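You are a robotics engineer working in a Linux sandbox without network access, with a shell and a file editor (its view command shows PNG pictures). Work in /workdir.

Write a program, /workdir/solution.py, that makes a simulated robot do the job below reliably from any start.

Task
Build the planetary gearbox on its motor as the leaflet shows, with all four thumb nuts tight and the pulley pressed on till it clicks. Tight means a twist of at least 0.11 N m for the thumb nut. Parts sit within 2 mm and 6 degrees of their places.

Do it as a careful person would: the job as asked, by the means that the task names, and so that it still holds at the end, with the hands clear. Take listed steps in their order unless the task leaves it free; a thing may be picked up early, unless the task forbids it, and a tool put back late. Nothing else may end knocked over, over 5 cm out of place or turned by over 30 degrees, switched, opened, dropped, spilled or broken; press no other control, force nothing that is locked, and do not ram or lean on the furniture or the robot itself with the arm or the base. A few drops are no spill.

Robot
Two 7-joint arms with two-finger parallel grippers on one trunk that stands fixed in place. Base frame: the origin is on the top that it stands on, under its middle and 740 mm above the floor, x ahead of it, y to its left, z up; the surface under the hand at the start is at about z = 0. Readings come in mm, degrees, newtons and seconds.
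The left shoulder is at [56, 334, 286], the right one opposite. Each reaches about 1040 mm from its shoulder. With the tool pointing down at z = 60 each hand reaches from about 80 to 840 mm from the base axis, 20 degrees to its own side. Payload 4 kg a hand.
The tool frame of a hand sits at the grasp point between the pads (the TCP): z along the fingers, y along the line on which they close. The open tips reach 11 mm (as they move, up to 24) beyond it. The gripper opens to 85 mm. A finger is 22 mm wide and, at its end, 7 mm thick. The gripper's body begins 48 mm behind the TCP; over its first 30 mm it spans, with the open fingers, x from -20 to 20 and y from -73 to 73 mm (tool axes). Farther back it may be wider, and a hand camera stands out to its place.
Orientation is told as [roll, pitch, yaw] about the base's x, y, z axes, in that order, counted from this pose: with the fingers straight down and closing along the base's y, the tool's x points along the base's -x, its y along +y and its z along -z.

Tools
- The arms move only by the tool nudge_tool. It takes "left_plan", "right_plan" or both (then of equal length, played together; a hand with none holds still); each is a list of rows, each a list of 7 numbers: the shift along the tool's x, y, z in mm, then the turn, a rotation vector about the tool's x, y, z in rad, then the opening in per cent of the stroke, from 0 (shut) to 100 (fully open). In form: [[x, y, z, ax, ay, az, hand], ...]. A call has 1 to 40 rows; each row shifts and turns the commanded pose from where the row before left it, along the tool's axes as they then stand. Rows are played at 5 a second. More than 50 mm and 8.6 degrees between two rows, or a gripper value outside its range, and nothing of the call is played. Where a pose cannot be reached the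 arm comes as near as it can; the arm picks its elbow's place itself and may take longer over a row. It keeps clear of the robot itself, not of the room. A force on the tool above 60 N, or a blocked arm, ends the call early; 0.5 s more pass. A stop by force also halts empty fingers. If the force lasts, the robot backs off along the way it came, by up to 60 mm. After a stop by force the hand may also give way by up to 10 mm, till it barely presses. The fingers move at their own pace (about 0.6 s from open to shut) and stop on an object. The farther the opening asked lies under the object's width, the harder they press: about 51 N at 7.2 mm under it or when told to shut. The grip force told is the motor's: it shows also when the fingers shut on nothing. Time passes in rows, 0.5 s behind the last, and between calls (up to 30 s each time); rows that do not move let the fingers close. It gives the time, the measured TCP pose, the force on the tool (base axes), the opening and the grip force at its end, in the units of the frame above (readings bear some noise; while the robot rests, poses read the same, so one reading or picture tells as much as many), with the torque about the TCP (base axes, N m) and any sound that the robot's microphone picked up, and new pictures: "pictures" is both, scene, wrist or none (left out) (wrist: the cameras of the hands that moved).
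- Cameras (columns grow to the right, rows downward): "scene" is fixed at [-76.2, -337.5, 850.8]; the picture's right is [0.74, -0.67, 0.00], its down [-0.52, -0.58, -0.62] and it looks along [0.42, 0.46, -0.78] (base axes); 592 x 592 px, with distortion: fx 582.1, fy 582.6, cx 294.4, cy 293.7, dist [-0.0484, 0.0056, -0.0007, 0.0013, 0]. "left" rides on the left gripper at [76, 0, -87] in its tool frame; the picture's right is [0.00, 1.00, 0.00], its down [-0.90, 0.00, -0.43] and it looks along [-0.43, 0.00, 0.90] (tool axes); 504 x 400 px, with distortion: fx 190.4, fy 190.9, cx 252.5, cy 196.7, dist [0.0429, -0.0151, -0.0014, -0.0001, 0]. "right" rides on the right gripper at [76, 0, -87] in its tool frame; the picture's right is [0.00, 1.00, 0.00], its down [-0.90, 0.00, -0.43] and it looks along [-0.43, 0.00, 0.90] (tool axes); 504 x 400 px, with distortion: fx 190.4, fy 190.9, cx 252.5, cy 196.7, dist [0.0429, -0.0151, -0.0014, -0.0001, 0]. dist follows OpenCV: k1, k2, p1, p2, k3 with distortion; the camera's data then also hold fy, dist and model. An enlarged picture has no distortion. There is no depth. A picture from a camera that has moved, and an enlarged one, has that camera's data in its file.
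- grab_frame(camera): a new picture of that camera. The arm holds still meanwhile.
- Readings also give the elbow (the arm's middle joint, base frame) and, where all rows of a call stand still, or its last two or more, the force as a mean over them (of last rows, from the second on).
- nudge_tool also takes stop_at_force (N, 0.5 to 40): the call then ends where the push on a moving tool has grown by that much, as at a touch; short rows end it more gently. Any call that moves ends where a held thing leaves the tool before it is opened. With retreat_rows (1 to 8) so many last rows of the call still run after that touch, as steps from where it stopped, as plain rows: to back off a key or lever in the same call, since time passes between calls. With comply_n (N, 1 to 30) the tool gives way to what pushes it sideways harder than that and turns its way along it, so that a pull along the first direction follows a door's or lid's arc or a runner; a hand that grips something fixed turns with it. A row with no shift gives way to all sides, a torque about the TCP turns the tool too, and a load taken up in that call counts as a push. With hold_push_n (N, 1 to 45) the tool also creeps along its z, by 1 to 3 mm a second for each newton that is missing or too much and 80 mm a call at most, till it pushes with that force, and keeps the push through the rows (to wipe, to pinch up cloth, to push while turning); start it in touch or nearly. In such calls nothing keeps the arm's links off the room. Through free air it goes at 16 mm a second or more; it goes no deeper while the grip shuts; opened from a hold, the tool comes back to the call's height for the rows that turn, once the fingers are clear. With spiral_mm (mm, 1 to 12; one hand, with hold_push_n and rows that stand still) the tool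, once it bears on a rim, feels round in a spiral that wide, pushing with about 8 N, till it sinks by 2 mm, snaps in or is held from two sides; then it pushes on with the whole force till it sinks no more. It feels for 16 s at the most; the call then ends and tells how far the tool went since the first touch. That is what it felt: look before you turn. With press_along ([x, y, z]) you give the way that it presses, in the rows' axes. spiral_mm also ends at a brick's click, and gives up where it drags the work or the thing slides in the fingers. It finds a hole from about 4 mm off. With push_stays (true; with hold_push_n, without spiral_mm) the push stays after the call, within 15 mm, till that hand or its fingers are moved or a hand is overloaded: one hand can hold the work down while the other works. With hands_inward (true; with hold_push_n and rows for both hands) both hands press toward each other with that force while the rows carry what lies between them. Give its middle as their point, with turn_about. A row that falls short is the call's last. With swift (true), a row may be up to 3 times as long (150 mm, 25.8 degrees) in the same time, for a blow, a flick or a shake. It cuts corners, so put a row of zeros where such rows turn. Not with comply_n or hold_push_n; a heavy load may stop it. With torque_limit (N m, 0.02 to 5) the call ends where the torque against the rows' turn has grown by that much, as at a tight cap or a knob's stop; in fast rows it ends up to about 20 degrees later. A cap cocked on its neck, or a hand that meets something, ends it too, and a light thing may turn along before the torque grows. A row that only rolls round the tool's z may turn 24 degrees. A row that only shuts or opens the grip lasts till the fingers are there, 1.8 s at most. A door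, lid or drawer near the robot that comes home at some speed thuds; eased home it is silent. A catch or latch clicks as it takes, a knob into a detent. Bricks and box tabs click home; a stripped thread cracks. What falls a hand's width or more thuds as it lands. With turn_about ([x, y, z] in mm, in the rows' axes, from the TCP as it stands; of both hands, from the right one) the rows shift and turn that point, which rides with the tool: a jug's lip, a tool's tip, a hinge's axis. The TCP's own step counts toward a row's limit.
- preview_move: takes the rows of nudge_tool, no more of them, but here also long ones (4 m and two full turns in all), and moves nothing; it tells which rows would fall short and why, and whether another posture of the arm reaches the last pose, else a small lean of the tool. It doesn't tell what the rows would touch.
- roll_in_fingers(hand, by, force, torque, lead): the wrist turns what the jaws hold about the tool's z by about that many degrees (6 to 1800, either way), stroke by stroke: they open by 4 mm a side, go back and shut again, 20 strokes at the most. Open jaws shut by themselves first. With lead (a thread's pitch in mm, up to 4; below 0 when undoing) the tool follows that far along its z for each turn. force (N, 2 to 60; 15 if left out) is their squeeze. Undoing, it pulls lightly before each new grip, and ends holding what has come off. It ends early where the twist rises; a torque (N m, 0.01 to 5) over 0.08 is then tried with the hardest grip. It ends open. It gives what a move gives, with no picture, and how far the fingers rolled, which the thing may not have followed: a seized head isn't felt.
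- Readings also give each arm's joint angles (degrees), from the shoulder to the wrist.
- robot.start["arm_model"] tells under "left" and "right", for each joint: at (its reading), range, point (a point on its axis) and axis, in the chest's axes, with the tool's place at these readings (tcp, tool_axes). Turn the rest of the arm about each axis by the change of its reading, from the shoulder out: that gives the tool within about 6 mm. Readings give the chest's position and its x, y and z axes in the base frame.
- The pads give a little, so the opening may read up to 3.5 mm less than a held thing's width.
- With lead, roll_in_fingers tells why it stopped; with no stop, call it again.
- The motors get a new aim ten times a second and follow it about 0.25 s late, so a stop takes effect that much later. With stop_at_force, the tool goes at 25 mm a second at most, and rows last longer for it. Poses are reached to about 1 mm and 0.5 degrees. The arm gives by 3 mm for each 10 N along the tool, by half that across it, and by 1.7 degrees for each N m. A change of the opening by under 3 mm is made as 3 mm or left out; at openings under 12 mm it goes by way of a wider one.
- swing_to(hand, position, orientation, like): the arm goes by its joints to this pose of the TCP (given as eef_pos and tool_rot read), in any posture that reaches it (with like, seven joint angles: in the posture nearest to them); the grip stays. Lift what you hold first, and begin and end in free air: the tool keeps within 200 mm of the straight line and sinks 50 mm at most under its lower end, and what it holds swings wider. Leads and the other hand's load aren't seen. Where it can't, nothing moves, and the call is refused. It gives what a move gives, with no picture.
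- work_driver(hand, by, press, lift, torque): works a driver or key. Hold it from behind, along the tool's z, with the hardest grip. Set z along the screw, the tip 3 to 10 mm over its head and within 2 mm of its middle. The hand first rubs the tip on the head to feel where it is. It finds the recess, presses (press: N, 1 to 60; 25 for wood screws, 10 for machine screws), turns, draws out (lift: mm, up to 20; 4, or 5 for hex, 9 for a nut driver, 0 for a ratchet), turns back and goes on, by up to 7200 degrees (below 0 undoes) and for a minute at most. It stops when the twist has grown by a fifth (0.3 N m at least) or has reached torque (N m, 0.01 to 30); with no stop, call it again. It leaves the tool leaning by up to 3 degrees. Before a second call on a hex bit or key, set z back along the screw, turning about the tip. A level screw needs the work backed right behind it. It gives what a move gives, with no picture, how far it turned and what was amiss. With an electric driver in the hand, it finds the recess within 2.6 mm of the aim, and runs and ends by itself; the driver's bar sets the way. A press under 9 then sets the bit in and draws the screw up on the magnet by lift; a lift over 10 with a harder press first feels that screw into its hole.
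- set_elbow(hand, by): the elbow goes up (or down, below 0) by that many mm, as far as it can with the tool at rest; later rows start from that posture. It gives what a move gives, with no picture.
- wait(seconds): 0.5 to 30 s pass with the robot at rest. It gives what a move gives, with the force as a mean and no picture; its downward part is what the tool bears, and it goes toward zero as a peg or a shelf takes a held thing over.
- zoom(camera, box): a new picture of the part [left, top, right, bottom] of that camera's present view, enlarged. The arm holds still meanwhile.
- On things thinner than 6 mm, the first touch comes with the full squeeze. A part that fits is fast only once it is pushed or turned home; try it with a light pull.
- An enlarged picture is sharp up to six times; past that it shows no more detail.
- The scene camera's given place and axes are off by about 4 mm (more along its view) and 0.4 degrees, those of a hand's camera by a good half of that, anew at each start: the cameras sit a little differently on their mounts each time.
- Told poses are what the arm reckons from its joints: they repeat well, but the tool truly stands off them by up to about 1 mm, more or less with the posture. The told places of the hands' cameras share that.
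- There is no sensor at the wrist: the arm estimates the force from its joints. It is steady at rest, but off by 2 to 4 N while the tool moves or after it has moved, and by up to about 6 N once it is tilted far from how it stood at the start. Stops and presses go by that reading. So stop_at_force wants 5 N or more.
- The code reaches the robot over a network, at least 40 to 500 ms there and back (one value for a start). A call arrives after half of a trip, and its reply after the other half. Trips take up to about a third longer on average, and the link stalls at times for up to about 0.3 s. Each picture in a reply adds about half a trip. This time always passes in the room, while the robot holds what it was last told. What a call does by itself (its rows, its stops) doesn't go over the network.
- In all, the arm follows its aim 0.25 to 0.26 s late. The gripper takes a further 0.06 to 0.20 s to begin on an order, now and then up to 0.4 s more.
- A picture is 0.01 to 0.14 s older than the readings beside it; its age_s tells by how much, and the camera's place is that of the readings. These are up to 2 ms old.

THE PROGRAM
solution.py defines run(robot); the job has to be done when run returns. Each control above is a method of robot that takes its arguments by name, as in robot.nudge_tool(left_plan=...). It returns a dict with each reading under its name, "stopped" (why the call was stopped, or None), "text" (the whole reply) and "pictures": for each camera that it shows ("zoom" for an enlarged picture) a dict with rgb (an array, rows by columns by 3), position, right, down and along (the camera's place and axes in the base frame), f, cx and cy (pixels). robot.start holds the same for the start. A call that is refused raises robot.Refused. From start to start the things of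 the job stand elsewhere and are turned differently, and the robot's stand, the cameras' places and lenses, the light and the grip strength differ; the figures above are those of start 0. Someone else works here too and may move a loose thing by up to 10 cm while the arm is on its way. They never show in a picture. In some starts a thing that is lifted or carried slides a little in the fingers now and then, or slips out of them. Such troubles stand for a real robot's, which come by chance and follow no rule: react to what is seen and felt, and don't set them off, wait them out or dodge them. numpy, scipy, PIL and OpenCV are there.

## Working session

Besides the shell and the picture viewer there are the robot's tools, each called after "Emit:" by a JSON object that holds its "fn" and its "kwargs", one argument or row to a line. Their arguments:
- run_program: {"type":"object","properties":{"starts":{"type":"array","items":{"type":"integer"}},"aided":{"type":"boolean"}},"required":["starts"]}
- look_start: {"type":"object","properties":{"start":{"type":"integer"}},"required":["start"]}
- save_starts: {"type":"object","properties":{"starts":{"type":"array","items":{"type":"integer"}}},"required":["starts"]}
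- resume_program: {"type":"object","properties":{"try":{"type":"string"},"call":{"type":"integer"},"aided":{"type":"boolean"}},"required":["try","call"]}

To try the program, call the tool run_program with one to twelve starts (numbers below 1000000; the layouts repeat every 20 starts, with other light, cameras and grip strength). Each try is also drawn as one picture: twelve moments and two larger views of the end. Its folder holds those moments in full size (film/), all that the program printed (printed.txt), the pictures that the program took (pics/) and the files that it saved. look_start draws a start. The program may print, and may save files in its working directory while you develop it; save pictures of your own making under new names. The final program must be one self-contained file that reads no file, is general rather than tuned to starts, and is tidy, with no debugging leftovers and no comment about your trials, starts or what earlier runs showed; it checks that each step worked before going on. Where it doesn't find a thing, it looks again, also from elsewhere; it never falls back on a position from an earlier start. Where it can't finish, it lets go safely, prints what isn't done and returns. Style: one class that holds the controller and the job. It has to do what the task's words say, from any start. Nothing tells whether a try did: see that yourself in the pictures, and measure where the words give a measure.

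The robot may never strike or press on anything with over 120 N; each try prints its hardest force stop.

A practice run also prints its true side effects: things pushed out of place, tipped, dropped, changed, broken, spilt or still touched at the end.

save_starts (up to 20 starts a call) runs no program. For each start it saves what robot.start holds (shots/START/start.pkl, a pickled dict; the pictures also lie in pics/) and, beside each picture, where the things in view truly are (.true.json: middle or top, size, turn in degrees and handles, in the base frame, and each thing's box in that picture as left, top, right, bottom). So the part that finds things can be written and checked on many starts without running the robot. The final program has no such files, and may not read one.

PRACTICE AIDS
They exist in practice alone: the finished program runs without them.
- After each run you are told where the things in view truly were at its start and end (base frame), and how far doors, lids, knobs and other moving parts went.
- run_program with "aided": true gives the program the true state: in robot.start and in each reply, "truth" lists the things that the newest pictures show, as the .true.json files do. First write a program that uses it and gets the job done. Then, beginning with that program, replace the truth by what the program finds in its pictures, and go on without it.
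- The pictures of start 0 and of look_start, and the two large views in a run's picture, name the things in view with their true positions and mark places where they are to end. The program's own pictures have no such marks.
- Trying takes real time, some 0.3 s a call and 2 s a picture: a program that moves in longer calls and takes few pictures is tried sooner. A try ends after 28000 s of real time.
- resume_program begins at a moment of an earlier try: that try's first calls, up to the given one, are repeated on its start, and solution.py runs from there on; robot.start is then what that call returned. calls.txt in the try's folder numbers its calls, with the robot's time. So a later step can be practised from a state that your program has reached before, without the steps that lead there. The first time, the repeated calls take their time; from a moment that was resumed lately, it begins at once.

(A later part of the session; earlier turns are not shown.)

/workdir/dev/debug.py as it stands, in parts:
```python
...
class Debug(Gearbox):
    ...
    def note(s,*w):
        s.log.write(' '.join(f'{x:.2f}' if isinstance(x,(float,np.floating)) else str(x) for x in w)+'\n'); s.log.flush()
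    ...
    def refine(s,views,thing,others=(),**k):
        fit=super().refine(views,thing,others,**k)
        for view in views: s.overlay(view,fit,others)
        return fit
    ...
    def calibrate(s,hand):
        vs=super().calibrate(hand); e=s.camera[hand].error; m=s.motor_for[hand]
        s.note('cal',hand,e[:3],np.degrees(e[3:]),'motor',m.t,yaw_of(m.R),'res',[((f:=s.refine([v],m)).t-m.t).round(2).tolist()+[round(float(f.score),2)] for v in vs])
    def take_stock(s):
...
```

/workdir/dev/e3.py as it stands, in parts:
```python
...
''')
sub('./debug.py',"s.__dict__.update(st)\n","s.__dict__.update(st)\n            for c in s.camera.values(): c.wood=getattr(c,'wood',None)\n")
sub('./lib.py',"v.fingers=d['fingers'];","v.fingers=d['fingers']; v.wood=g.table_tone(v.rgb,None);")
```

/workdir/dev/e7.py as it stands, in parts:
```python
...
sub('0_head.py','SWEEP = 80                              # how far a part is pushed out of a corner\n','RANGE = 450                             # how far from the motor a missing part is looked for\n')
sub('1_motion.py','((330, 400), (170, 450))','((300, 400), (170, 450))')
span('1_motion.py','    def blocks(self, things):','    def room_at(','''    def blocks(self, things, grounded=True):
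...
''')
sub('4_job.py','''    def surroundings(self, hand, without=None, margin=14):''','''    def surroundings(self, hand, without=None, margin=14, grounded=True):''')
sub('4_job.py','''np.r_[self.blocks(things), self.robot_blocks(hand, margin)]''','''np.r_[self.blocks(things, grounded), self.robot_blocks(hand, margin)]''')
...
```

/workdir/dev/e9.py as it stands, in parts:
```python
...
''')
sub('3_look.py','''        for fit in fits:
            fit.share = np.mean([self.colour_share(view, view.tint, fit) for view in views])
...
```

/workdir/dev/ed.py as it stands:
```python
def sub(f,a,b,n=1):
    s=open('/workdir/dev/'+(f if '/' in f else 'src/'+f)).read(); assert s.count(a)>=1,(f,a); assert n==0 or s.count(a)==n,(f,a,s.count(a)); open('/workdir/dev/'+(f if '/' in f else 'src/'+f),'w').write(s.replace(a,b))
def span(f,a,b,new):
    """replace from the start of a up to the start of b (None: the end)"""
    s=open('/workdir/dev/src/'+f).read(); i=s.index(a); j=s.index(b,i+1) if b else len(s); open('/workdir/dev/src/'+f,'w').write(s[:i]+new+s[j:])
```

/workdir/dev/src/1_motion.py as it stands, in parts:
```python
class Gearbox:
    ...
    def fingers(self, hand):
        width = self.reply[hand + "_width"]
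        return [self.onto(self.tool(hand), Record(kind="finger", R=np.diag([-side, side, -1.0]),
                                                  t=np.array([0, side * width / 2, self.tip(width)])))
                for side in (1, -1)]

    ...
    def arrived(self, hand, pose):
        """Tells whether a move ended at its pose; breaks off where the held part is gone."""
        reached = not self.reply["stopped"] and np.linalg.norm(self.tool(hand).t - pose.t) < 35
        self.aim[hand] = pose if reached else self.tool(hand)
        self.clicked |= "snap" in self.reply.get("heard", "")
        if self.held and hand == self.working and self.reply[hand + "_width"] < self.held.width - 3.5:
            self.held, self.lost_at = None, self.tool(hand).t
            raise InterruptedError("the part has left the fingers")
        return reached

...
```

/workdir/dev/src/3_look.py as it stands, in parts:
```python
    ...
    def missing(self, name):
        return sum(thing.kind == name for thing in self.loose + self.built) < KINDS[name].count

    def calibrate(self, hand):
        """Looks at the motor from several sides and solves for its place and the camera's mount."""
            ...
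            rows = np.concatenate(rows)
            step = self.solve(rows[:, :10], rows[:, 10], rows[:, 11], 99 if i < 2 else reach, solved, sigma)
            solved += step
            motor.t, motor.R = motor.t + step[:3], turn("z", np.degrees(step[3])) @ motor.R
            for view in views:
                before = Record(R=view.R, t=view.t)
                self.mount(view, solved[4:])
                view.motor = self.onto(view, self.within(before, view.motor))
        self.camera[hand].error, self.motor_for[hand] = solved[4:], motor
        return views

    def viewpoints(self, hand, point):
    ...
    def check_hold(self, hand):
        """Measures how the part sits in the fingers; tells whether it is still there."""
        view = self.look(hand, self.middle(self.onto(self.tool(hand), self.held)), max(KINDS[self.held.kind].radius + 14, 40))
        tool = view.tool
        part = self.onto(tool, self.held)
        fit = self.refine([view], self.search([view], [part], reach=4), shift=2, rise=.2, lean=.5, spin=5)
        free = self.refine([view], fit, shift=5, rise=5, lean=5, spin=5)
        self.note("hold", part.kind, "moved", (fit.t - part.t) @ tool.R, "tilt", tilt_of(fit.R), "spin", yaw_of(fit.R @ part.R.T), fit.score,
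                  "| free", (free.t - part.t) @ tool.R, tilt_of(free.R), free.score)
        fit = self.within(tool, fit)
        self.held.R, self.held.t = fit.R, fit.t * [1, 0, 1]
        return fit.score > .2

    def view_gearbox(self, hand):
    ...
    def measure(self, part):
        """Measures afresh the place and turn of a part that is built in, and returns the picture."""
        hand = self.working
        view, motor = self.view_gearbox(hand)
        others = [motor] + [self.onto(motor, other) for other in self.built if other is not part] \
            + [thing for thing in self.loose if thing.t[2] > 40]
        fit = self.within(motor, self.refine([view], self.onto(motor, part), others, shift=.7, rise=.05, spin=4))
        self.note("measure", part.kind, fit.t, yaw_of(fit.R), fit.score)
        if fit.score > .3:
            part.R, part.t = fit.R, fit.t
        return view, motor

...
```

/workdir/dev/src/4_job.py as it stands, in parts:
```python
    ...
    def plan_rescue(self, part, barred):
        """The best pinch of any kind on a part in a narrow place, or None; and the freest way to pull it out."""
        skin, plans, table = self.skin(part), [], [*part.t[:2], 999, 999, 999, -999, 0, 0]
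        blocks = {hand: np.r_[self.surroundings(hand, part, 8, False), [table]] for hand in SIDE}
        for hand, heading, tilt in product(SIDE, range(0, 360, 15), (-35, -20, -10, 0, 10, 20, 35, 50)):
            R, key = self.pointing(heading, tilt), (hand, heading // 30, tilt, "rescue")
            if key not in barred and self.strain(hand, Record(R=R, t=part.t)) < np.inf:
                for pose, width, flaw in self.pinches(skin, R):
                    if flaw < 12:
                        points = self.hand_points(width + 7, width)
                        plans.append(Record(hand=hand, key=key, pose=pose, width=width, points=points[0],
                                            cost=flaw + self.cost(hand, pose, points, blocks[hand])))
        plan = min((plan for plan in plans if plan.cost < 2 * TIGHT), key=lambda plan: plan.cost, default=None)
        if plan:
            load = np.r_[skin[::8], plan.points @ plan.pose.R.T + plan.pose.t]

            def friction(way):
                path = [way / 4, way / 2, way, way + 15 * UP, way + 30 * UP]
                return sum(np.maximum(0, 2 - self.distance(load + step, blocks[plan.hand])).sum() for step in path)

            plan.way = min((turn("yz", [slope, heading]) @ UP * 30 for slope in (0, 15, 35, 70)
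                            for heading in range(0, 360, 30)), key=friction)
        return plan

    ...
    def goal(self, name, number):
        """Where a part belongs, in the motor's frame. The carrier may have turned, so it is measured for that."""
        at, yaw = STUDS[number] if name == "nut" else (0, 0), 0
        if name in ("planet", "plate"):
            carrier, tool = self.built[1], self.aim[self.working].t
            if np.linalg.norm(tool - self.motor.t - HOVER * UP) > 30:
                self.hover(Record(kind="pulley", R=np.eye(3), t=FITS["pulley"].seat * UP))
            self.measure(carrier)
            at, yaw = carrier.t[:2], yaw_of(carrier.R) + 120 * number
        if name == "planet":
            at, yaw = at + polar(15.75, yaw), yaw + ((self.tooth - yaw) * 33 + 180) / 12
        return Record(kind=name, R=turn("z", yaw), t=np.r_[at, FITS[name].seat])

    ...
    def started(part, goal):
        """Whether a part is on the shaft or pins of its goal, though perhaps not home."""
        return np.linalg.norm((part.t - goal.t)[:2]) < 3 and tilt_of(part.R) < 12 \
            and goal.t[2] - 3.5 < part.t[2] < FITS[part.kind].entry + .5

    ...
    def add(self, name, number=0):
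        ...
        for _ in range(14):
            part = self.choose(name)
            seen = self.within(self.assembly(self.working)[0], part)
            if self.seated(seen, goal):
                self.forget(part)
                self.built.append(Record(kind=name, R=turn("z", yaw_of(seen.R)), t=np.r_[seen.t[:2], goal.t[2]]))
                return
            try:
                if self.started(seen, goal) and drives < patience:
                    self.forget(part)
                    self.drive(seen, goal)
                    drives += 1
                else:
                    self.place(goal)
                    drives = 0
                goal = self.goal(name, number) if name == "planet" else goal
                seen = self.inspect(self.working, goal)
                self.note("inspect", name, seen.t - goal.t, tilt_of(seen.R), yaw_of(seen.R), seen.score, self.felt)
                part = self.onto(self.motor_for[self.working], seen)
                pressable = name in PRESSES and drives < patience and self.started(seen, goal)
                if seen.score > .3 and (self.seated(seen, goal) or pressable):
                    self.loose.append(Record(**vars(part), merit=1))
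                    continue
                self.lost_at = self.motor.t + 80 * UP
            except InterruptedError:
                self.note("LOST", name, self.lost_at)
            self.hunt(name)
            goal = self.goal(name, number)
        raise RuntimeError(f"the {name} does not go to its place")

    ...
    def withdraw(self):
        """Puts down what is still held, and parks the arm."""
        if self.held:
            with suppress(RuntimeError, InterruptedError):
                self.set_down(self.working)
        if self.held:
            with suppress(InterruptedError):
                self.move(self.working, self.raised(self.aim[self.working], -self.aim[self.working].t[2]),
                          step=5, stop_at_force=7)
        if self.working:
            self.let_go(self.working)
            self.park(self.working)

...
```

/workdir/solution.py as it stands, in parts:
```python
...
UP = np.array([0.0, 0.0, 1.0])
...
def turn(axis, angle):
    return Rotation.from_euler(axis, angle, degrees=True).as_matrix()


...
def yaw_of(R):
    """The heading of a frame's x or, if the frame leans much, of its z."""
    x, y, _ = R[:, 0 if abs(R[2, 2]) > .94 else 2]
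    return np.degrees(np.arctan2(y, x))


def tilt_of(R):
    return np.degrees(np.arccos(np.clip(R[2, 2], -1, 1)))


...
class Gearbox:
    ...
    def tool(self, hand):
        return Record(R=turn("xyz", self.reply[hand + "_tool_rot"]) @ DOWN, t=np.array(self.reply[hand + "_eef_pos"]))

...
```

```bash
cd /workdir/dev; cat > e12.py <<'E'
from ed import *
sub('4_job.py','''            plan.way = min((turn("yz", [slope, heading]) @ UP * 30 for slope in (0, 15, 35, 70)
                            for heading in range(0, 360, 30)), key=friction)''','''            on_pin = part.t[2] > 45 and abs(part.R[2, 2]) > .94          # it would jam in a slanting pull
            plan.way = min((turn("yz", [slope, heading]) @ UP * 30 for slope in ((0,) if on_pin else (0, 15, 35, 70))
                            for heading in range(0, 360, 30)), key=friction)''')
sub('3_look.py','''        if fit.score > .3:
            part.R, part.t = fit.R, fit.t
        return view, motor''','''        part.shows = fit.score > .38
        if part.shows:
            part.R, part.t = fit.R, fit.t
        return view, motor''')
sub('4_job.py','''            self.measure(carrier)
''','''            self.measure(carrier)
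            if not (carrier.shows or self.missing(name) or any(thing.t[2] > 40 for thing in self.loose)):
                raise RuntimeError("the carrier has come off again")
''')
sub('3_look.py','''        free = self.refine([view], fit, shift=5, rise=5, lean=5, spin=5)
        self.note("hold", part.kind, "moved", (fit.t - part.t) @ tool.R, "tilt", tilt_of(fit.R), "spin", yaw_of(fit.R @ part.R.T), fit.score,
                  "| free", (free.t - part.t) @ tool.R, tilt_of(free.R), free.score)
''','''        self.note("hold", part.kind, "moved", (fit.t - part.t) @ tool.R, "tilt", tilt_of(fit.R), "spin", yaw_of(fit.R @ part.R.T), fit.score)
''')
sub('3_look.py','''        self.camera[hand].error, self.motor_for[hand] = solved[4:], motor
        return views
''','''        self.camera[hand].error, self.motor_for[hand] = solved[4:], motor
''')
sub('./debug.py','''        vs=super().calibrate(hand); e=s.camera[hand].error; m=s.motor_for[hand]
        s.note('cal',hand,e[:3],np.degrees(e[3:]),'motor',m.t,yaw_of(m.R),'res',[((f:=s.refine([v],m)).t-m.t).round(2).tolist()+[round(float(f.score),2)] for v in vs])''','''        super().calibrate(hand); e=s.camera[hand].error; m=s.motor_for[hand]
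        s.note('cal',hand,e[:3],np.degrees(e[3:]),'motor',m.t,yaw_of(m.R))''')
E
python e12.py; cat > mk.py <<'E'
"""mk.py final | debug [extra.py] [state.pkl]"""
import sys,glob,base64,zlib,ast
s=''.join(open(f).read() for f in sorted(glob.glob('/workdir/dev/src/*.py')))
if sys.argv[1]!='final':
    s+=open('/workdir/dev/debug.py').read()
    for a in sys.argv[2:]:
        s+=f"\nSTATE={base64.b64encode(zlib.compress(open(a,'rb').read()))!r}\n" if a.endswith('.pkl') else open(a).read()
else:
    cut=set()
    for n in ast.walk(ast.parse(s)):
        if isinstance(n,ast.Expr) and isinstance(n.value,ast.Call) and getattr(n.value.func,'attr','')=='note': cut|=set(range(n.lineno,n.end_lineno+1))
        if isinstance(n,ast.FunctionDef) and n.name=='note': cut|=set(range(n.lineno,n.end_lineno+2))
    s=''.join(l for i,l in enumerate(s.splitlines(True),1) if i not in cut)
    assert 'note' not in s
compile(s,'solution.py','exec'); open('/workdir/solution.py','w').write(s); print(len(s.splitlines()),'lines')
E
python mk.py final; awk 'length>120' ../solution.py | wc -l; python -m pyflakes ../solution.py 2>&1 | head; grep -n "check_hold" src/*.py
```

```text
31
python3.13: No module named pyflakes
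src/3_look.py:231:    def check_hold(self, hand):
src/4_job.py:189:        self.check_hold(hand)
src/4_job.py:278:        self.check_hold(hand)Traceback (most recent call last):
  File "/workdir/dev/mk.py", line 15, in <module>
    compile(s,'solution.py','exec'); open('/workdir/solution.py','w').write(s); print(len(s.splitlines()),'lines')
    ~~~~~~~^^^^^^^^^^^^^^^^^^^^^^^^
  File "solution.py", line 1495
    self.hunt(name)
    ^^^^
IndentationError: expected an indented block after 'except' statement on line 1494
```

```bash
cd /workdir/dev; cat > e13.py <<'E'
from ed import *
sub('4_job.py','''            try:
                if self.started(seen, goal) and drives < patience:''','''            with suppress(InterruptedError):
                if self.started(seen, goal) and drives < patience:''')
sub('4_job.py','''            except InterruptedError:
                self.note("LOST", name, self.lost_at)
''','')
sub('1_motion.py','''            raise InterruptedError("the part''','''            self.note("LOST", self.lost_at)
            raise InterruptedError("the part''')
sub('3_look.py','''in the fingers; tells whether it is still there."""''','''in the fingers."""''')
sub('3_look.py','''        return fit.score > .2
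''','')
E
python e13.py; python mk.py final; awk 'length>120' ../solution.py | wc -l; python mk.py debug
```

```text
1530 lines
13
1641 lines
```

Emit:
{"fn": "run_program", "kwargs": {
  "starts": [20,21,22,23,24,25,27,28,29,30,36,46],
  "aided": true
}}

```text
start 20: the program ran to its end; ended at 1757 s after 596 calls; force stops 0; side effects: none; picture: runs/034_start20/film.png
truly, at the start (base frame, mm): sun gear middle [308.0, 227.0, 9.0], turned -111.0 degrees; planet carrier middle [219.0, 263.0, 14.0], turned 12.0 degrees; ring gear middle [185.0, 27.0, 9.0], turned -80.0 degrees; planet gear middle [299.0, 356.0, 9.0], turned 60.0 degrees; planet gear middle [157.0, 220.0, 9.0], turned -6.0 degrees; planet gear middle [140.0, 106.0, 9.0], turned 160.0 degrees; output plate middle [384.0, 122.0, 17.0], turned 25.0 degrees; gearbox cover middle [448.0, 14.0, 12.0], turned -66.0 degrees; output bearing middle [310.0, -65.0, 15.0], turned -90.0 degrees; thumb nut middle [363.0, -43.0, 7.0], turned 51.0 degrees; thumb nut middle [442.0, -112.0, 7.0], turned 33.0 degrees; thumb nut middle [144.0, -154.0, 7.0], turned 62.0 degrees; thumb nut middle [291.0, -254.0, 7.0], turned -21.0 degrees; belt pulley middle [337.0, -160.0, 9.0], turned -161.0 degrees; leaflet middle [616.0, 22.0, 133.0], turned -90.0 degrees
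truly, at the end (base frame, mm): sun gear middle [320.0, 60.0, 65.0], turned -83.0 degrees; planet carrier middle [320.0, 60.0, 64.0], turned -89.0 degrees; ring gear middle [320.0, 60.0, 59.0], turned 0.0 degrees; planet gear middle [312.0, 46.0, 65.0], turned -70.0 degrees; output plate middle [320.0, 60.0, 90.0], turned -89.0 degrees; gearbox cover middle [320.0, 60.0, 78.0], turned 0.0 degrees; output bearing middle [320.0, 60.0, 87.0], turned -77.0 degrees; thumb nut middle [344.0, 84.0, 96.0], turned 57.0 degrees; thumb nut middle [296.0, 36.0, 96.0], turned -39.0 degrees; thumb nut middle [344.0, 36.0, 96.0], turned -180.0 degrees; thumb nut middle [296.0, 84.0, 96.0], turned 47.0 degrees; belt pulley middle [320.0, 60.0, 100.0], turned 170.0 degrees

start 21: the program ran to its end; ended at 1705 s after 543 calls; force stops 0; side effects: none; picture: runs/034_start21/film.png
truly, at the start (base frame, mm): sun gear middle [447.0, 148.0, 9.0], turned -102.0 degrees; planet carrier middle [207.0, -130.0, 14.0], turned -170.0 degrees; ring gear middle [154.0, -16.0, 9.0], turned -40.0 degrees; planet gear middle [376.0, 209.0, 9.0], turned 125.0 degrees; planet gear middle [416.0, 15.0, 9.0], turned -21.0 degrees; planet gear middle [317.0, 272.0, 9.0], turned -164.0 degrees; output plate middle [346.0, 105.0, 17.0], turned -82.0 degrees; gearbox cover middle [323.0, -326.0, 12.0], turned 126.0 degrees; output bearing middle [310.0, -115.0, 15.0], turned -90.0 degrees; thumb nut middle [438.0, -194.0, 7.0], turned 96.0 degrees; thumb nut middle [433.0, -118.0, 7.0], turned 144.0 degrees; thumb nut middle [379.0, -51.0, 7.0], turned -158.0 degrees; thumb nut middle [257.0, -62.0, 7.0], turned -29.0 degrees; belt pulley middle [316.0, 182.0, 9.0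], turned 118.0 degrees; leaflet middle [587.0, -19.0, 133.0], turned -89.0 degrees
truly, at the end (base frame, mm): sun gear middle [320.0, 10.0, 65.0], turned -129.0 degrees; planet carrier middle [320.0, 10.0, 64.0], turned 149.0 degrees; ring gear middle [320.0, 10.0, 59.0], turned -90.0 degrees; planet gear middle [313.0, 24.0, 65.0], turned 109.0 degrees; planet gear middle [336.0, 9.0, 65.0], turned 19.0 degrees; planet gear middle [312.0, -4.0, 65.0], turned 77.0 degrees; output plate middle [320.0, 10.0, 90.0], turned -91.0 degrees; gearbox cover middle [320.0, 10.0, 78.0], turned 90.0 degrees; output bearing middle [320.0, 10.0, 87.0], turned -77.0 degrees; thumb nut middle [344.0, 34.0, 96.0], turned 101.0 degrees; thumb nut middle [296.0, -14.0, 96.0], turned 131.0 degrees; thumb nut middle [296.0, 34.0, 96.0], turned -68.0 degrees; thumb nut middle [344.0, -14.0, 96.0], turned 12.0 degrees; belt pulley middle [320.0, 10.0, 100.0], turned 142.0 degrees

start 22: the program ran to its end; ended at 1661 s after 561 calls; force stops 0; side effects: none; picture: runs/034_start22/film.png
truly, at the start (base frame, mm): sun gear middle [477.0, 157.0, 9.0], turned 46.0 degrees; planet carrier middle [429.0, -82.0, 14.0], turned 65.0 degrees; ring gear middle [373.0, 372.0, 9.0], turned -32.0 degrees; planet gear middle [368.0, 147.0, 9.0], turned -64.0 degrees; planet gear middle [178.0, 309.0, 9.0], turned -101.0 degrees; planet gear middle [447.0, 16.0, 9.0], turned -29.0 degrees; output plate middle [477.0, 265.0, 17.0], turned 159.0 degrees; gearbox cover middle [216.0, 28.0, 12.0], turned -1.0 degrees; output bearing middle [310.0, -115.0, 15.0], turned -90.0 degrees; thumb nut middle [287.0, -259.0, 7.0], turned 123.0 degrees; thumb nut middle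 [357.0, -247.0, 7.0], turned -92.0 degrees; thumb nut middle [455.0, 95.0, 7.0], turned 6.0 degrees; thumb nut middle [270.0, -174.0, 7.0], turned 61.0 degrees; belt pulley middle [401.0, 67.0, 9.0], turned 119.0 degrees; leaflet middle [608.0, -19.0, 133.0], turned -92.0 degrees
truly, at the end (base frame, mm): sun gear middle [320.0, 10.0, 65.0], turned 20.0 degrees; planet carrier middle [320.0, 10.0, 64.0], turned 29.0 degrees; ring gear middle [320.0, 10.0, 58.0], turned -90.0 degrees; planet gear middle [312.0, -4.0, 65.0], turned -173.0 degrees; planet gear middle [313.0, 24.0, 65.0], turned -125.0 degrees; planet gear middle [336.0, 9.0, 65.0], turned -11.0 degrees; output plate middle [320.0, 10.0, 90.0], turned 149.0 degrees; gearbox cover middle [320.0, 10.0, 78.0], turned 180.0 degrees; output bearing middle [320.0, 9.0, 87.0], turned -80.0 degrees; thumb nut middle [296.0, 34.0, 96.0], turned 167.0 degrees; thumb nut middle [344.0, 34.0, 96.0], turned -72.0 degrees; thumb nut middle [344.0, -14.0, 96.0], turned 35.0 degrees; thumb nut middle [296.0, -14.0, 96.0], turned 19.0 degrees; belt pulley middle [320.0, 10.0, 100.0], turned 124.0 degrees

start 23: the program ran to its end; ended at 1675 s after 559 calls; force stops 0; side effects: none; picture: runs/034_start23/film.png
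truly, at the start (base frame, mm): sun gear middle [219.0, -224.0, 9.0], turned 57.0 degrees; planet carrier middle [191.0, -110.0, 14.0], turned -165.0 degrees; ring gear middle [276.0, 285.0, 9.0], turned 110.0 degrees; planet gear middle [396.0, 146.0, 9.0], turned -135.0 degrees; planet gear middle [321.0, 13.0, 9.0], turned 74.0 degrees; planet gear middle [408.0, -52.0, 9.0], turned -50.0 degrees; output plate middle [100.0, 137.0, 17.0], turned 68.0 degrees; gearbox cover middle [369.0, -291.0, 12.0], turned -51.0 degrees; output bearing middle [310.0, -215.0, 15.0], turned -90.0 degrees; thumb nut middle [387.0, -155.0, 7.0], turned 41.0 degrees; thumb nut middle [243.0, -413.0, 7.0], turned 25.0 degrees; thumb nut middle [318.0, -402.0, 7.0], turned 93.0 degrees; thumb nut middle [452.0, -81.0, 7.0], turned 16.0 degrees; belt pulley middle [448.0, -248.0, 9.0], turned -84.0 degrees; leaflet middle [608.0, -136.0, 133.0], turned -89.0 degrees
truly, at the end (base frame, mm): sun gear middle [320.0, -90.0, 65.0], turned 155.0 degrees; planet carrier middle [320.0, -90.0, 64.0], turned 151.0 degrees; ring gear middle [320.0, -90.0, 58.0], turned 0.0 degrees; planet gear middle [312.0, -104.0, 65.0], turned 112.0 degrees; planet gear middle [336.0, -90.0, 65.0], turned 141.0 degrees; planet gear middle [312.0, -76.0, 65.0], turned -99.0 degrees; gearbox cover middle [320.0, -90.0, 78.0], turned -90.0 degrees; output bearing middle [320.0, -90.0, 87.0], turned -73.0 degrees; thumb nut middle [344.0, -66.0, 96.0], turned 48.0 degrees; thumb nut middle [296.0, -66.0, 96.0], turned 140.0 degrees; thumb nut middle [344.0, -114.0, 96.0], turned 70.0 degrees; thumb nut middle [296.0, -114.0, 96.0], turned -11.0 degrees; belt pulley middle [320.0, -90.0, 100.0], turned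 -32.0 degrees

start 24: the program ran to its end; ended at 1551 s after 533 calls; force stops 0; side effects: none; picture: runs/034_start24/film.png
truly, at the start (base frame, mm): sun gear middle [144.0, 290.0, 9.0], turned 142.0 degrees; planet carrier middle [126.0, 154.0, 14.0], turned -12.0 degrees; ring gear middle [309.0, 252.0, 9.0], turned 97.0 degrees; planet gear middle [233.0, 298.0, 9.0], turned 166.0 degrees; planet gear middle [394.0, 34.0, 9.0], turned 81.0 degrees; planet gear middle [143.0, 80.0, 9.0], turned -89.0 degrees; output plate middle [394.0, 214.0, 17.0], turned 31.0 degrees; gearbox cover middle [342.0, -62.0, 12.0], turned -11.0 degrees; output bearing middle [260.0, -65.0, 15.0], turned -90.0 degrees; thumb nut middle [145.0, -34.0, 7.0], turned -12.0 degrees; thumb nut middle [290.0, -141.0, 7.0], turned 67.0 degrees; thumb nut middle [410.0, 150.0, 7.0], turned 15.0 degrees; thumb nut middle [256.0, -191.0, 7.0], turned -134.0 degrees; belt pulley middle [172.0, 36.0, 9.0], turned 125.0 degrees; leaflet middle [559.0, 60.0, 133.0], turned -90.0 degrees
truly, at the end (base frame, mm): sun gear middle [270.0, 60.0, 65.0], turned 119.0 degrees; planet carrier middle [270.0, 60.0, 64.0], turned -90.0 degrees; ring gear middle [270.0, 60.0, 59.0], turned 0.0 degrees; planet gear middle [262.0, 74.0, 65.0], turned 139.0 degrees; planet gear middle [286.0, 60.0, 65.0], turned 141.0 degrees; planet gear middle [262.0, 46.0, 65.0], turned -102.0 degrees; output plate middle [270.0, 60.0, 90.0], turned 30.0 degrees; gearbox cover middle [270.0, 60.0, 78.0], turned -90.0 degrees; output bearing middle [270.0, 60.0, 87.0], turned -78.0 degrees; thumb nut middle [294.0, 36.0, 96.0], turned 60.0 degrees; thumb nut middle [246.0, 36.0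, 96.0], turned 16.0 degrees; thumb nut middle [294.0, 84.0, 96.0], turned -49.0 degrees; thumb nut middle [246.0, 84.0, 96.0], turned 111.0 degrees; belt pulley middle [270.0, 60.0, 100.0], turned 159.0 degrees

start 25: the program ran to its end; ended at 1697 s after 555 calls; force stops 0; side effects: none; picture: runs/034_start25/film.png
truly, at the start (base frame, mm): sun gear middle [323.0, 203.0, 9.0], turned -74.0 degrees; planet carrier middle [405.0, 187.0, 14.0], turned 77.0 degrees; ring gear middle [222.0, 228.0, 9.0], turned -105.0 degrees; planet gear middle [318.0, 111.0, 9.0], turned 151.0 degrees; planet gear middle [94.0, 90.0, 9.0], turned 42.0 degrees; planet gear middle [318.0, 324.0, 9.0], turned 123.0 degrees; output plate middle [403.0, -47.0, 17.0], turned -90.0 degrees; gearbox cover middle [334.0, -198.0, 12.0], turned -61.0 degrees; output bearing middle [310.0, -115.0, 15.0], turned -90.0 degrees; thumb nut middle [262.0, 15.0, 7.0], turned 16.0 degrees; thumb nut middle [273.0, -62.0, 7.0], turned 65.0 degrees; thumb nut middle [74.0, -194.0, 7.0], turned 92.0 degrees; thumb nut middle [420.0, 100.0, 7.0], turned -17.0 degrees; belt pulley middle [172.0, -85.0, 9.0], turned 7.0 degrees; leaflet middle [561.0, -33.0, 133.0], turned -93.0 degrees
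truly, at the end (base frame, mm): sun gear middle [320.0, 10.0, 65.0], turned -61.0 degrees; planet carrier middle [320.0, 10.0, 64.0], turned 151.0 degrees; ring gear middle [320.0, 10.0, 59.0], turned 180.0 degrees; planet gear middle [336.0, 10.0, 65.0], turned -146.0 degrees; planet gear middle [312.0, -4.0, 65.0], turned 4.0 degrees; output plate middle [320.0, 10.0, 90.0], turned -89.0 degrees; gearbox cover middle [320.0, 10.0, 78.0], turned -90.0 degrees; output bearing middle [320.0, 10.0, 87.0], turned -80.0 degrees; thumb nut middle [344.0, 34.0, 96.0], turned 86.0 degrees; thumb nut middle [296.0, 34.0, 96.0], turned 70.0 degrees; thumb nut middle [344.0, -14.0, 96.0], turned 171.0 degrees; thumb nut middle [296.0, -14.0, 96.0], turned -69.0 degrees; belt pulley middle [320.0, 10.0, 100.0], turned 82.0 degrees

start 27: the program ran to its end; ended at 2646 s after 1124 calls; force stops 0; side effects: none; picture: runs/034_start27/film.png
truly, at the start (base frame, mm): sun gear middle [483.0, -18.0, 9.0], turned 169.0 degrees; planet carrier middle [409.0, 48.0, 14.0], turned 142.0 degrees; ring gear middle [231.0, 168.0, 9.0], turned -101.0 degrees; planet gear middle [187.0, -149.0, 9.0], turned -61.0 degrees; planet gear middle [296.0, 40.0, 9.0], turned 66.0 degrees; planet gear middle [476.0, 162.0, 9.0], turned -4.0 degrees; output plate middle [215.0, 28.0, 17.0], turned 145.0 degrees; gearbox cover middle [160.0, -274.0, 12.0], turned 116.0 degrees; output bearing middle [310.0, -165.0, 15.0], turned -90.0 degrees; thumb nut middle [245.0, -145.0, 7.0], turned -101.0 degrees; thumb nut middle [245.0, -63.0, 7.0], turned 134.0 degrees; thumb nut middle [357.0, -218.0, 7.0], turned -3.0 degrees; thumb nut middle [455.0, -111.0, 7.0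], turned 142.0 degrees; belt pulley middle [370.0, -346.0, 9.0], turned -119.0 degrees; leaflet middle [616.0, 0.0, 133.0], turned -90.0 degrees; spacer middle [430.0, -610.0, 9.0], turned -90.0 degrees
truly, at the end (base frame, mm): sun gear middle [320.0, -40.0, 65.0], turned 178.0 degrees; planet carrier middle [320.0, -40.0, 64.0], turned 148.0 degrees; ring gear middle [320.0, -40.0, 59.0], turned 0.0 degrees; planet gear middle [312.0, -54.0, 65.0], turned 177.0 degrees; planet gear middle [336.0, -41.0, 65.0], turned -34.0 degrees; planet gear middle [313.0, -26.0, 65.0], turned -3.0 degrees; output plate middle [320.0, -40.0, 90.0], turned 148.0 degrees; gearbox cover middle [320.0, -40.0, 79.0], turned 0.0 degrees; output bearing middle [320.0, -40.0, 87.0], turned -77.0 degrees; thumb nut middle [430.0, -286.0, 7.0], turned 5.0 degrees; thumb nut middle [344.0, -16.0, 96.0], turned 2.0 degrees; thumb nut middle [131.0, 327.0, 9.0], turned 146.0 degrees; thumb nut middle [459.0, -26.0, 7.0], turned 162.0 degrees; belt pulley middle [370.0, -346.0, 9.0], turned -119.0 degrees
RuntimeError: the nut cannot be taken

start 28: the program ran to its end; ended at 1771 s after 604 calls; force stops 1, the hardest at 60 N; side effects: none; picture: runs/034_start28/film.png
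truly, at the start (base frame, mm): sun gear middle [158.0, 228.0, 9.0], turned -53.0 degrees; planet carrier middle [452.0, 235.0, 14.0], turned -156.0 degrees; ring gear middle [204.0, 346.0, 9.0], turned -16.0 degrees; planet gear middle [442.0, 86.0, 9.0], turned 125.0 degrees; planet gear middle [461.0, 148.0, 9.0], turned 74.0 degrees; planet gear middle [438.0, 360.0, 9.0], turned -164.0 degrees; output plate middle [263.0, 215.0, 17.0], turned 152.0 degrees; gearbox cover middle [283.0, -257.0, 12.0], turned 66.0 degrees; output bearing middle [310.0, -15.0, 15.0], turned -90.0 degrees; thumb nut middle [317.0, 308.0, 7.0], turned 126.0 degrees; thumb nut middle [152.0, 82.0, 7.0], turned 17.0 degrees; thumb nut middle [401.0, 20.0, 7.0], turned -136.0 degrees; thumb nut middle [313.0, -75.0, 7.0], turned 171.0 degrees; belt pulley middle [133.0, -143.0, 9.0], turned -19.0 degrees; leaflet middle [609.0, 68.0, 133.0], turned -91.0 degrees
truly, at the end (base frame, mm): sun gear middle [320.0, 110.0, 65.0], turned -99.0 degrees; planet carrier middle [320.0, 110.0, 64.0], turned 149.0 degrees; ring gear middle [320.0, 110.0, 59.0], turned 0.0 degrees; planet gear middle [312.0, 96.0, 65.0], turned 26.0 degrees; planet gear middle [336.0, 109.0, 65.0], turned 114.0 degrees; planet gear middle [312.0, 124.0, 65.0], turned 117.0 degrees; output plate middle [320.0, 110.0, 90.0], turned 149.0 degrees; gearbox cover middle [320.0, 110.0, 78.0], turned 90.0 degrees; output bearing middle [320.0, 110.0, 87.0], turned -82.0 degrees; thumb nut middle [344.0, 86.0, 96.0], turned 62.0 degrees; thumb nut middle [296.0, 134.0, 96.0], turned -3.0 degrees; thumb nut middle [296.0, 86.0, 96.0], turned -162.0 degrees; thumb nut middle [344.0, 134.0, 96.0], turned 147.0 degrees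; belt pulley middle [320.0, 110.0, 100.0], turned 117.0 degrees

start 29: the program ran to its end; ended at 1526 s after 534 calls; force stops 0; side effects: none; picture: runs/034_start29/film.png
truly, at the start (base frame, mm): sun gear middle [372.0, 324.0, 9.0], turned 37.0 degrees; planet carrier middle [318.0, 463.0, 14.0], turned 53.0 degrees; ring gear middle [279.0, 286.0, 9.0], turned 17.0 degrees; planet gear middle [333.0, 373.0, 9.0], turned -164.0 degrees; planet gear middle [354.0, 223.0, 9.0], turned 112.0 degrees; planet gear middle [397.0, 202.0, 9.0], turned -62.0 degrees; output plate middle [389.0, 2.0, 17.0], turned -76.0 degrees; gearbox cover middle [374.0, -147.0, 12.0], turned -94.0 degrees; output bearing middle [260.0, -15.0, 15.0], turned -90.0 degrees; thumb nut middle [360.0, 78.0, 7.0], turned 126.0 degrees; thumb nut middle [205.0, 102.0, 7.0], turned -91.0 degrees; thumb nut middle [362.0, -63.0, 7.0], turned 179.0 degrees; thumb nut middle [109.0, 143.0, 7.0], turned 13.0 degrees; belt pulley middle [200.0, 38.0, 9.0], turned -87.0 degrees; leaflet middle [561.0, 114.0, 133.0], turned -90.0 degrees
truly, at the end (base frame, mm): sun gear middle [270.0, 110.0, 65.0], turned -39.0 degrees; planet carrier middle [270.0, 110.0, 64.0], turned -90.0 degrees; ring gear middle [270.0, 110.0, 59.0], turned -90.0 degrees; planet gear middle [262.0, 124.0, 65.0], turned 135.0 degrees; planet gear middle [262.0, 97.0, 65.0], turned 14.0 degrees; planet gear middle [286.0, 110.0, 65.0], turned -15.0 degrees; output plate middle [270.0, 110.0, 90.0], turned -91.0 degrees; gearbox cover middle [270.0, 110.0, 78.0], turned 0.0 degrees; output bearing middle [270.0, 110.0, 87.0], turned -78.0 degrees; thumb nut middle [246.0, 86.0, 96.0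], turned 80.0 degrees; thumb nut middle [246.0, 134.0, 96.0], turned 177.0 degrees; thumb nut middle [294.0, 134.0, 96.0], turned -128.0 degrees; thumb nut middle [294.0, 86.0, 96.0], turned -11.0 degrees; belt pulley middle [270.0, 110.0, 100.0], turned -7.0 degrees

start 30: the program ran to its end; ended at 1607 s after 531 calls; force stops 0; side effects: none; picture: runs/034_start30/film.png
truly, at the start (base frame, mm): sun gear middle [268.0, -65.0, 9.0], turned 71.0 degrees; planet carrier middle [168.0, 205.0, 14.0], turned 54.0 degrees; ring gear middle [326.0, 293.0, 9.0], turned 167.0 degrees; planet gear middle [421.0, 246.0, 9.0], turned -4.0 degrees; planet gear middle [430.0, 47.0, 9.0], turned -121.0 degrees; planet gear middle [326.0, 128.0, 9.0], turned -169.0 degrees; output plate middle [406.0, 117.0, 17.0], turned -95.0 degrees; gearbox cover middle [433.0, -46.0, 12.0], turned 102.0 degrees; output bearing middle [310.0, -115.0, 15.0], turned -90.0 degrees; thumb nut middle [280.0, -283.0, 7.0], turned 149.0 degrees; thumb nut middle [202.0, -287.0, 7.0], turned -29.0 degrees; thumb nut middle [369.0, -158.0, 7.0], turned -141.0 degrees; thumb nut middle [243.0, -25.0, 7.0], turned 137.0 degrees; belt pulley middle [206.0, 94.0, 9.0], turned 162.0 degrees; leaflet middle [609.0, 10.0, 133.0], turned -90.0 degrees
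truly, at the end (base frame, mm): sun gear middle [320.0, 10.0, 65.0], turned 81.0 degrees; ring gear middle [320.0, 10.0, 59.0], turned -90.0 degrees; planet gear middle [312.0, -3.0, 65.0], turned -108.0 degrees; planet gear middle [336.0, 10.0, 65.0], turned 166.0 degrees; planet gear middle [312.0, 24.0, 65.0], turned -106.0 degrees; output plate middle [320.0, 10.0, 90.0], turned -90.0 degrees; gearbox cover middle [320.0, 10.0, 78.0], turned -180.0 degrees; output bearing middle [320.0, 10.0, 87.0], turned -80.0 degrees; thumb nut middle [296.0, -14.0, 96.0], turned -172.0 degrees; thumb nut middle [296.0, 34.0, 96.0], turned 34.0 degrees; thumb nut middle [344.0, 34.0, 96.0], turned 179.0 degrees; thumb nut middle [344.0, -14.0, 96.0], turned 57.0 degrees; belt pulley middle [320.0, 10.0, 100.0], turned 161.0 degrees

start 36: the program ran to its end; ended at 1776 s after 555 calls; force stops 0; side effects: none; picture: runs/034_start36/film.png
truly, at the start (base frame, mm): sun gear middle [123.0, -132.0, 9.0], turned 74.0 degrees; planet carrier middle [407.0, 286.0, 14.0], turned 171.0 degrees; ring gear middle [221.0, 409.0, 9.0], turned 52.0 degrees; planet gear middle [209.0, -25.0, 9.0], turned 111.0 degrees; planet gear middle [108.0, 179.0, 9.0], turned -156.0 degrees; planet gear middle [432.0, 102.0, 9.0], turned 29.0 degrees; output plate middle [301.0, 227.0, 17.0], turned 137.0 degrees; gearbox cover middle [348.0, 16.0, 12.0], turned 77.0 degrees; output bearing middle [138.0, -18.0, 15.0], turned -135.0 degrees; thumb nut middle [288.0, -87.0, 7.0], turned 36.0 degrees; thumb nut middle [86.0, -198.0, 7.0], turned 68.0 degrees; thumb nut middle [195.0, 281.0, 7.0], turned -16.0 degrees; thumb nut middle [226.0, -144.0, 7.0], turned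 -74.0 degrees; belt pulley middle [15.0, -169.0, 9.0], turned 77.0 degrees; leaflet middle [437.0, -141.0, 133.0], turned -135.0 degrees
truly, at the end (base frame, mm): sun gear middle [233.0, 64.0, 65.0], turned 124.0 degrees; planet carrier middle [233.0, 63.0, 64.0], turned 104.0 degrees; ring gear middle [233.0, 63.0, 58.0], turned 45.0 degrees; planet gear middle [238.0, 78.0, 65.0], turned 109.0 degrees; planet gear middle [218.0, 60.0, 65.0], turned 140.0 degrees; planet gear middle [244.0, 52.0, 65.0], turned -10.0 degrees; output plate middle [233.0, 63.0, 90.0], turned -136.0 degrees; gearbox cover middle [233.0, 63.0, 78.0], turned 45.0 degrees; output bearing middle [233.0, 63.0, 87.0], turned -70.0 degrees; thumb nut middle [233.0, 98.0, 96.0], turned 43.0 degrees; thumb nut middle [267.0, 64.0, 96.0], turned -119.0 degrees; thumb nut middle [233.0, 30.0, 96.0], turned -94.0 degrees; thumb nut middle [199.0, 64.0, 96.0], turned -130.0 degrees; belt pulley middle [233.0, 63.0, 100.0], turned 146.0 degrees

start 46: the program ran to its end; ended at 1678 s after 552 calls; force stops 0; side effects: none; picture: runs/034_start46/film.png
truly, at the start (base frame, mm): sun gear middle [360.0, -275.0, 9.0], turned -85.0 degrees; planet carrier middle [187.0, 45.0, 14.0], turned -100.0 degrees; ring gear middle [261.0, -108.0, 9.0], turned 91.0 degrees; planet gear middle [320.0, -61.0, 9.0], turned 81.0 degrees; planet gear middle [240.0, -205.0, 9.0], turned 153.0 degrees; planet gear middle [397.0, 108.0, 9.0], turned 41.0 degrees; output plate middle [208.0, 168.0, 17.0], turned -98.0 degrees; gearbox cover middle [238.0, -402.0, 12.0], turned -40.0 degrees; output bearing middle [310.0, -315.0, 15.0], turned -90.0 degrees; thumb nut middle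 [432.0, -255.0, 7.0], turned -140.0 degrees; thumb nut middle [373.0, -441.0, 7.0], turned -123.0 degrees; thumb nut middle [314.0, 0.0, 7.0], turned -171.0 degrees; thumb nut middle [159.0, -268.0, 7.0], turned 102.0 degrees; belt pulley middle [124.0, -447.0, 9.0], turned -150.0 degrees; leaflet middle [610.0, -136.0, 133.0], turned -88.0 degrees
truly, at the end (base frame, mm): sun gear middle [320.0, -190.0, 65.0], turned -56.0 degrees; planet carrier middle [320.0, -190.0, 64.0], turned 150.0 degrees; ring gear middle [320.0, -190.0, 58.0], turned 90.0 degrees; planet gear middle [336.0, -190.0, 65.0], turned 57.0 degrees; planet gear middle [312.0, -204.0, 65.0], turned 88.0 degrees; planet gear middle [312.0, -176.0, 65.0], turned -60.0 degrees; output plate middle [321.0, -190.0, 90.0], turned 30.0 degrees; gearbox cover middle [320.0, -190.0, 78.0], turned 0.0 degrees; output bearing middle [321.0, -190.0, 87.0], turned -63.0 degrees; thumb nut middle [344.0, -166.0, 96.0], turned -149.0 degrees; thumb nut middle [296.0, -166.0, 96.0], turned -135.0 degrees; thumb nut middle [296.0, -214.0, 96.0], turned 133.0 degrees; thumb nut middle [344.0, -214.0, 96.0], turned -17.0 degrees; belt pulley middle [321.0, -190.0, 100.0], turned -180.0 degrees
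```

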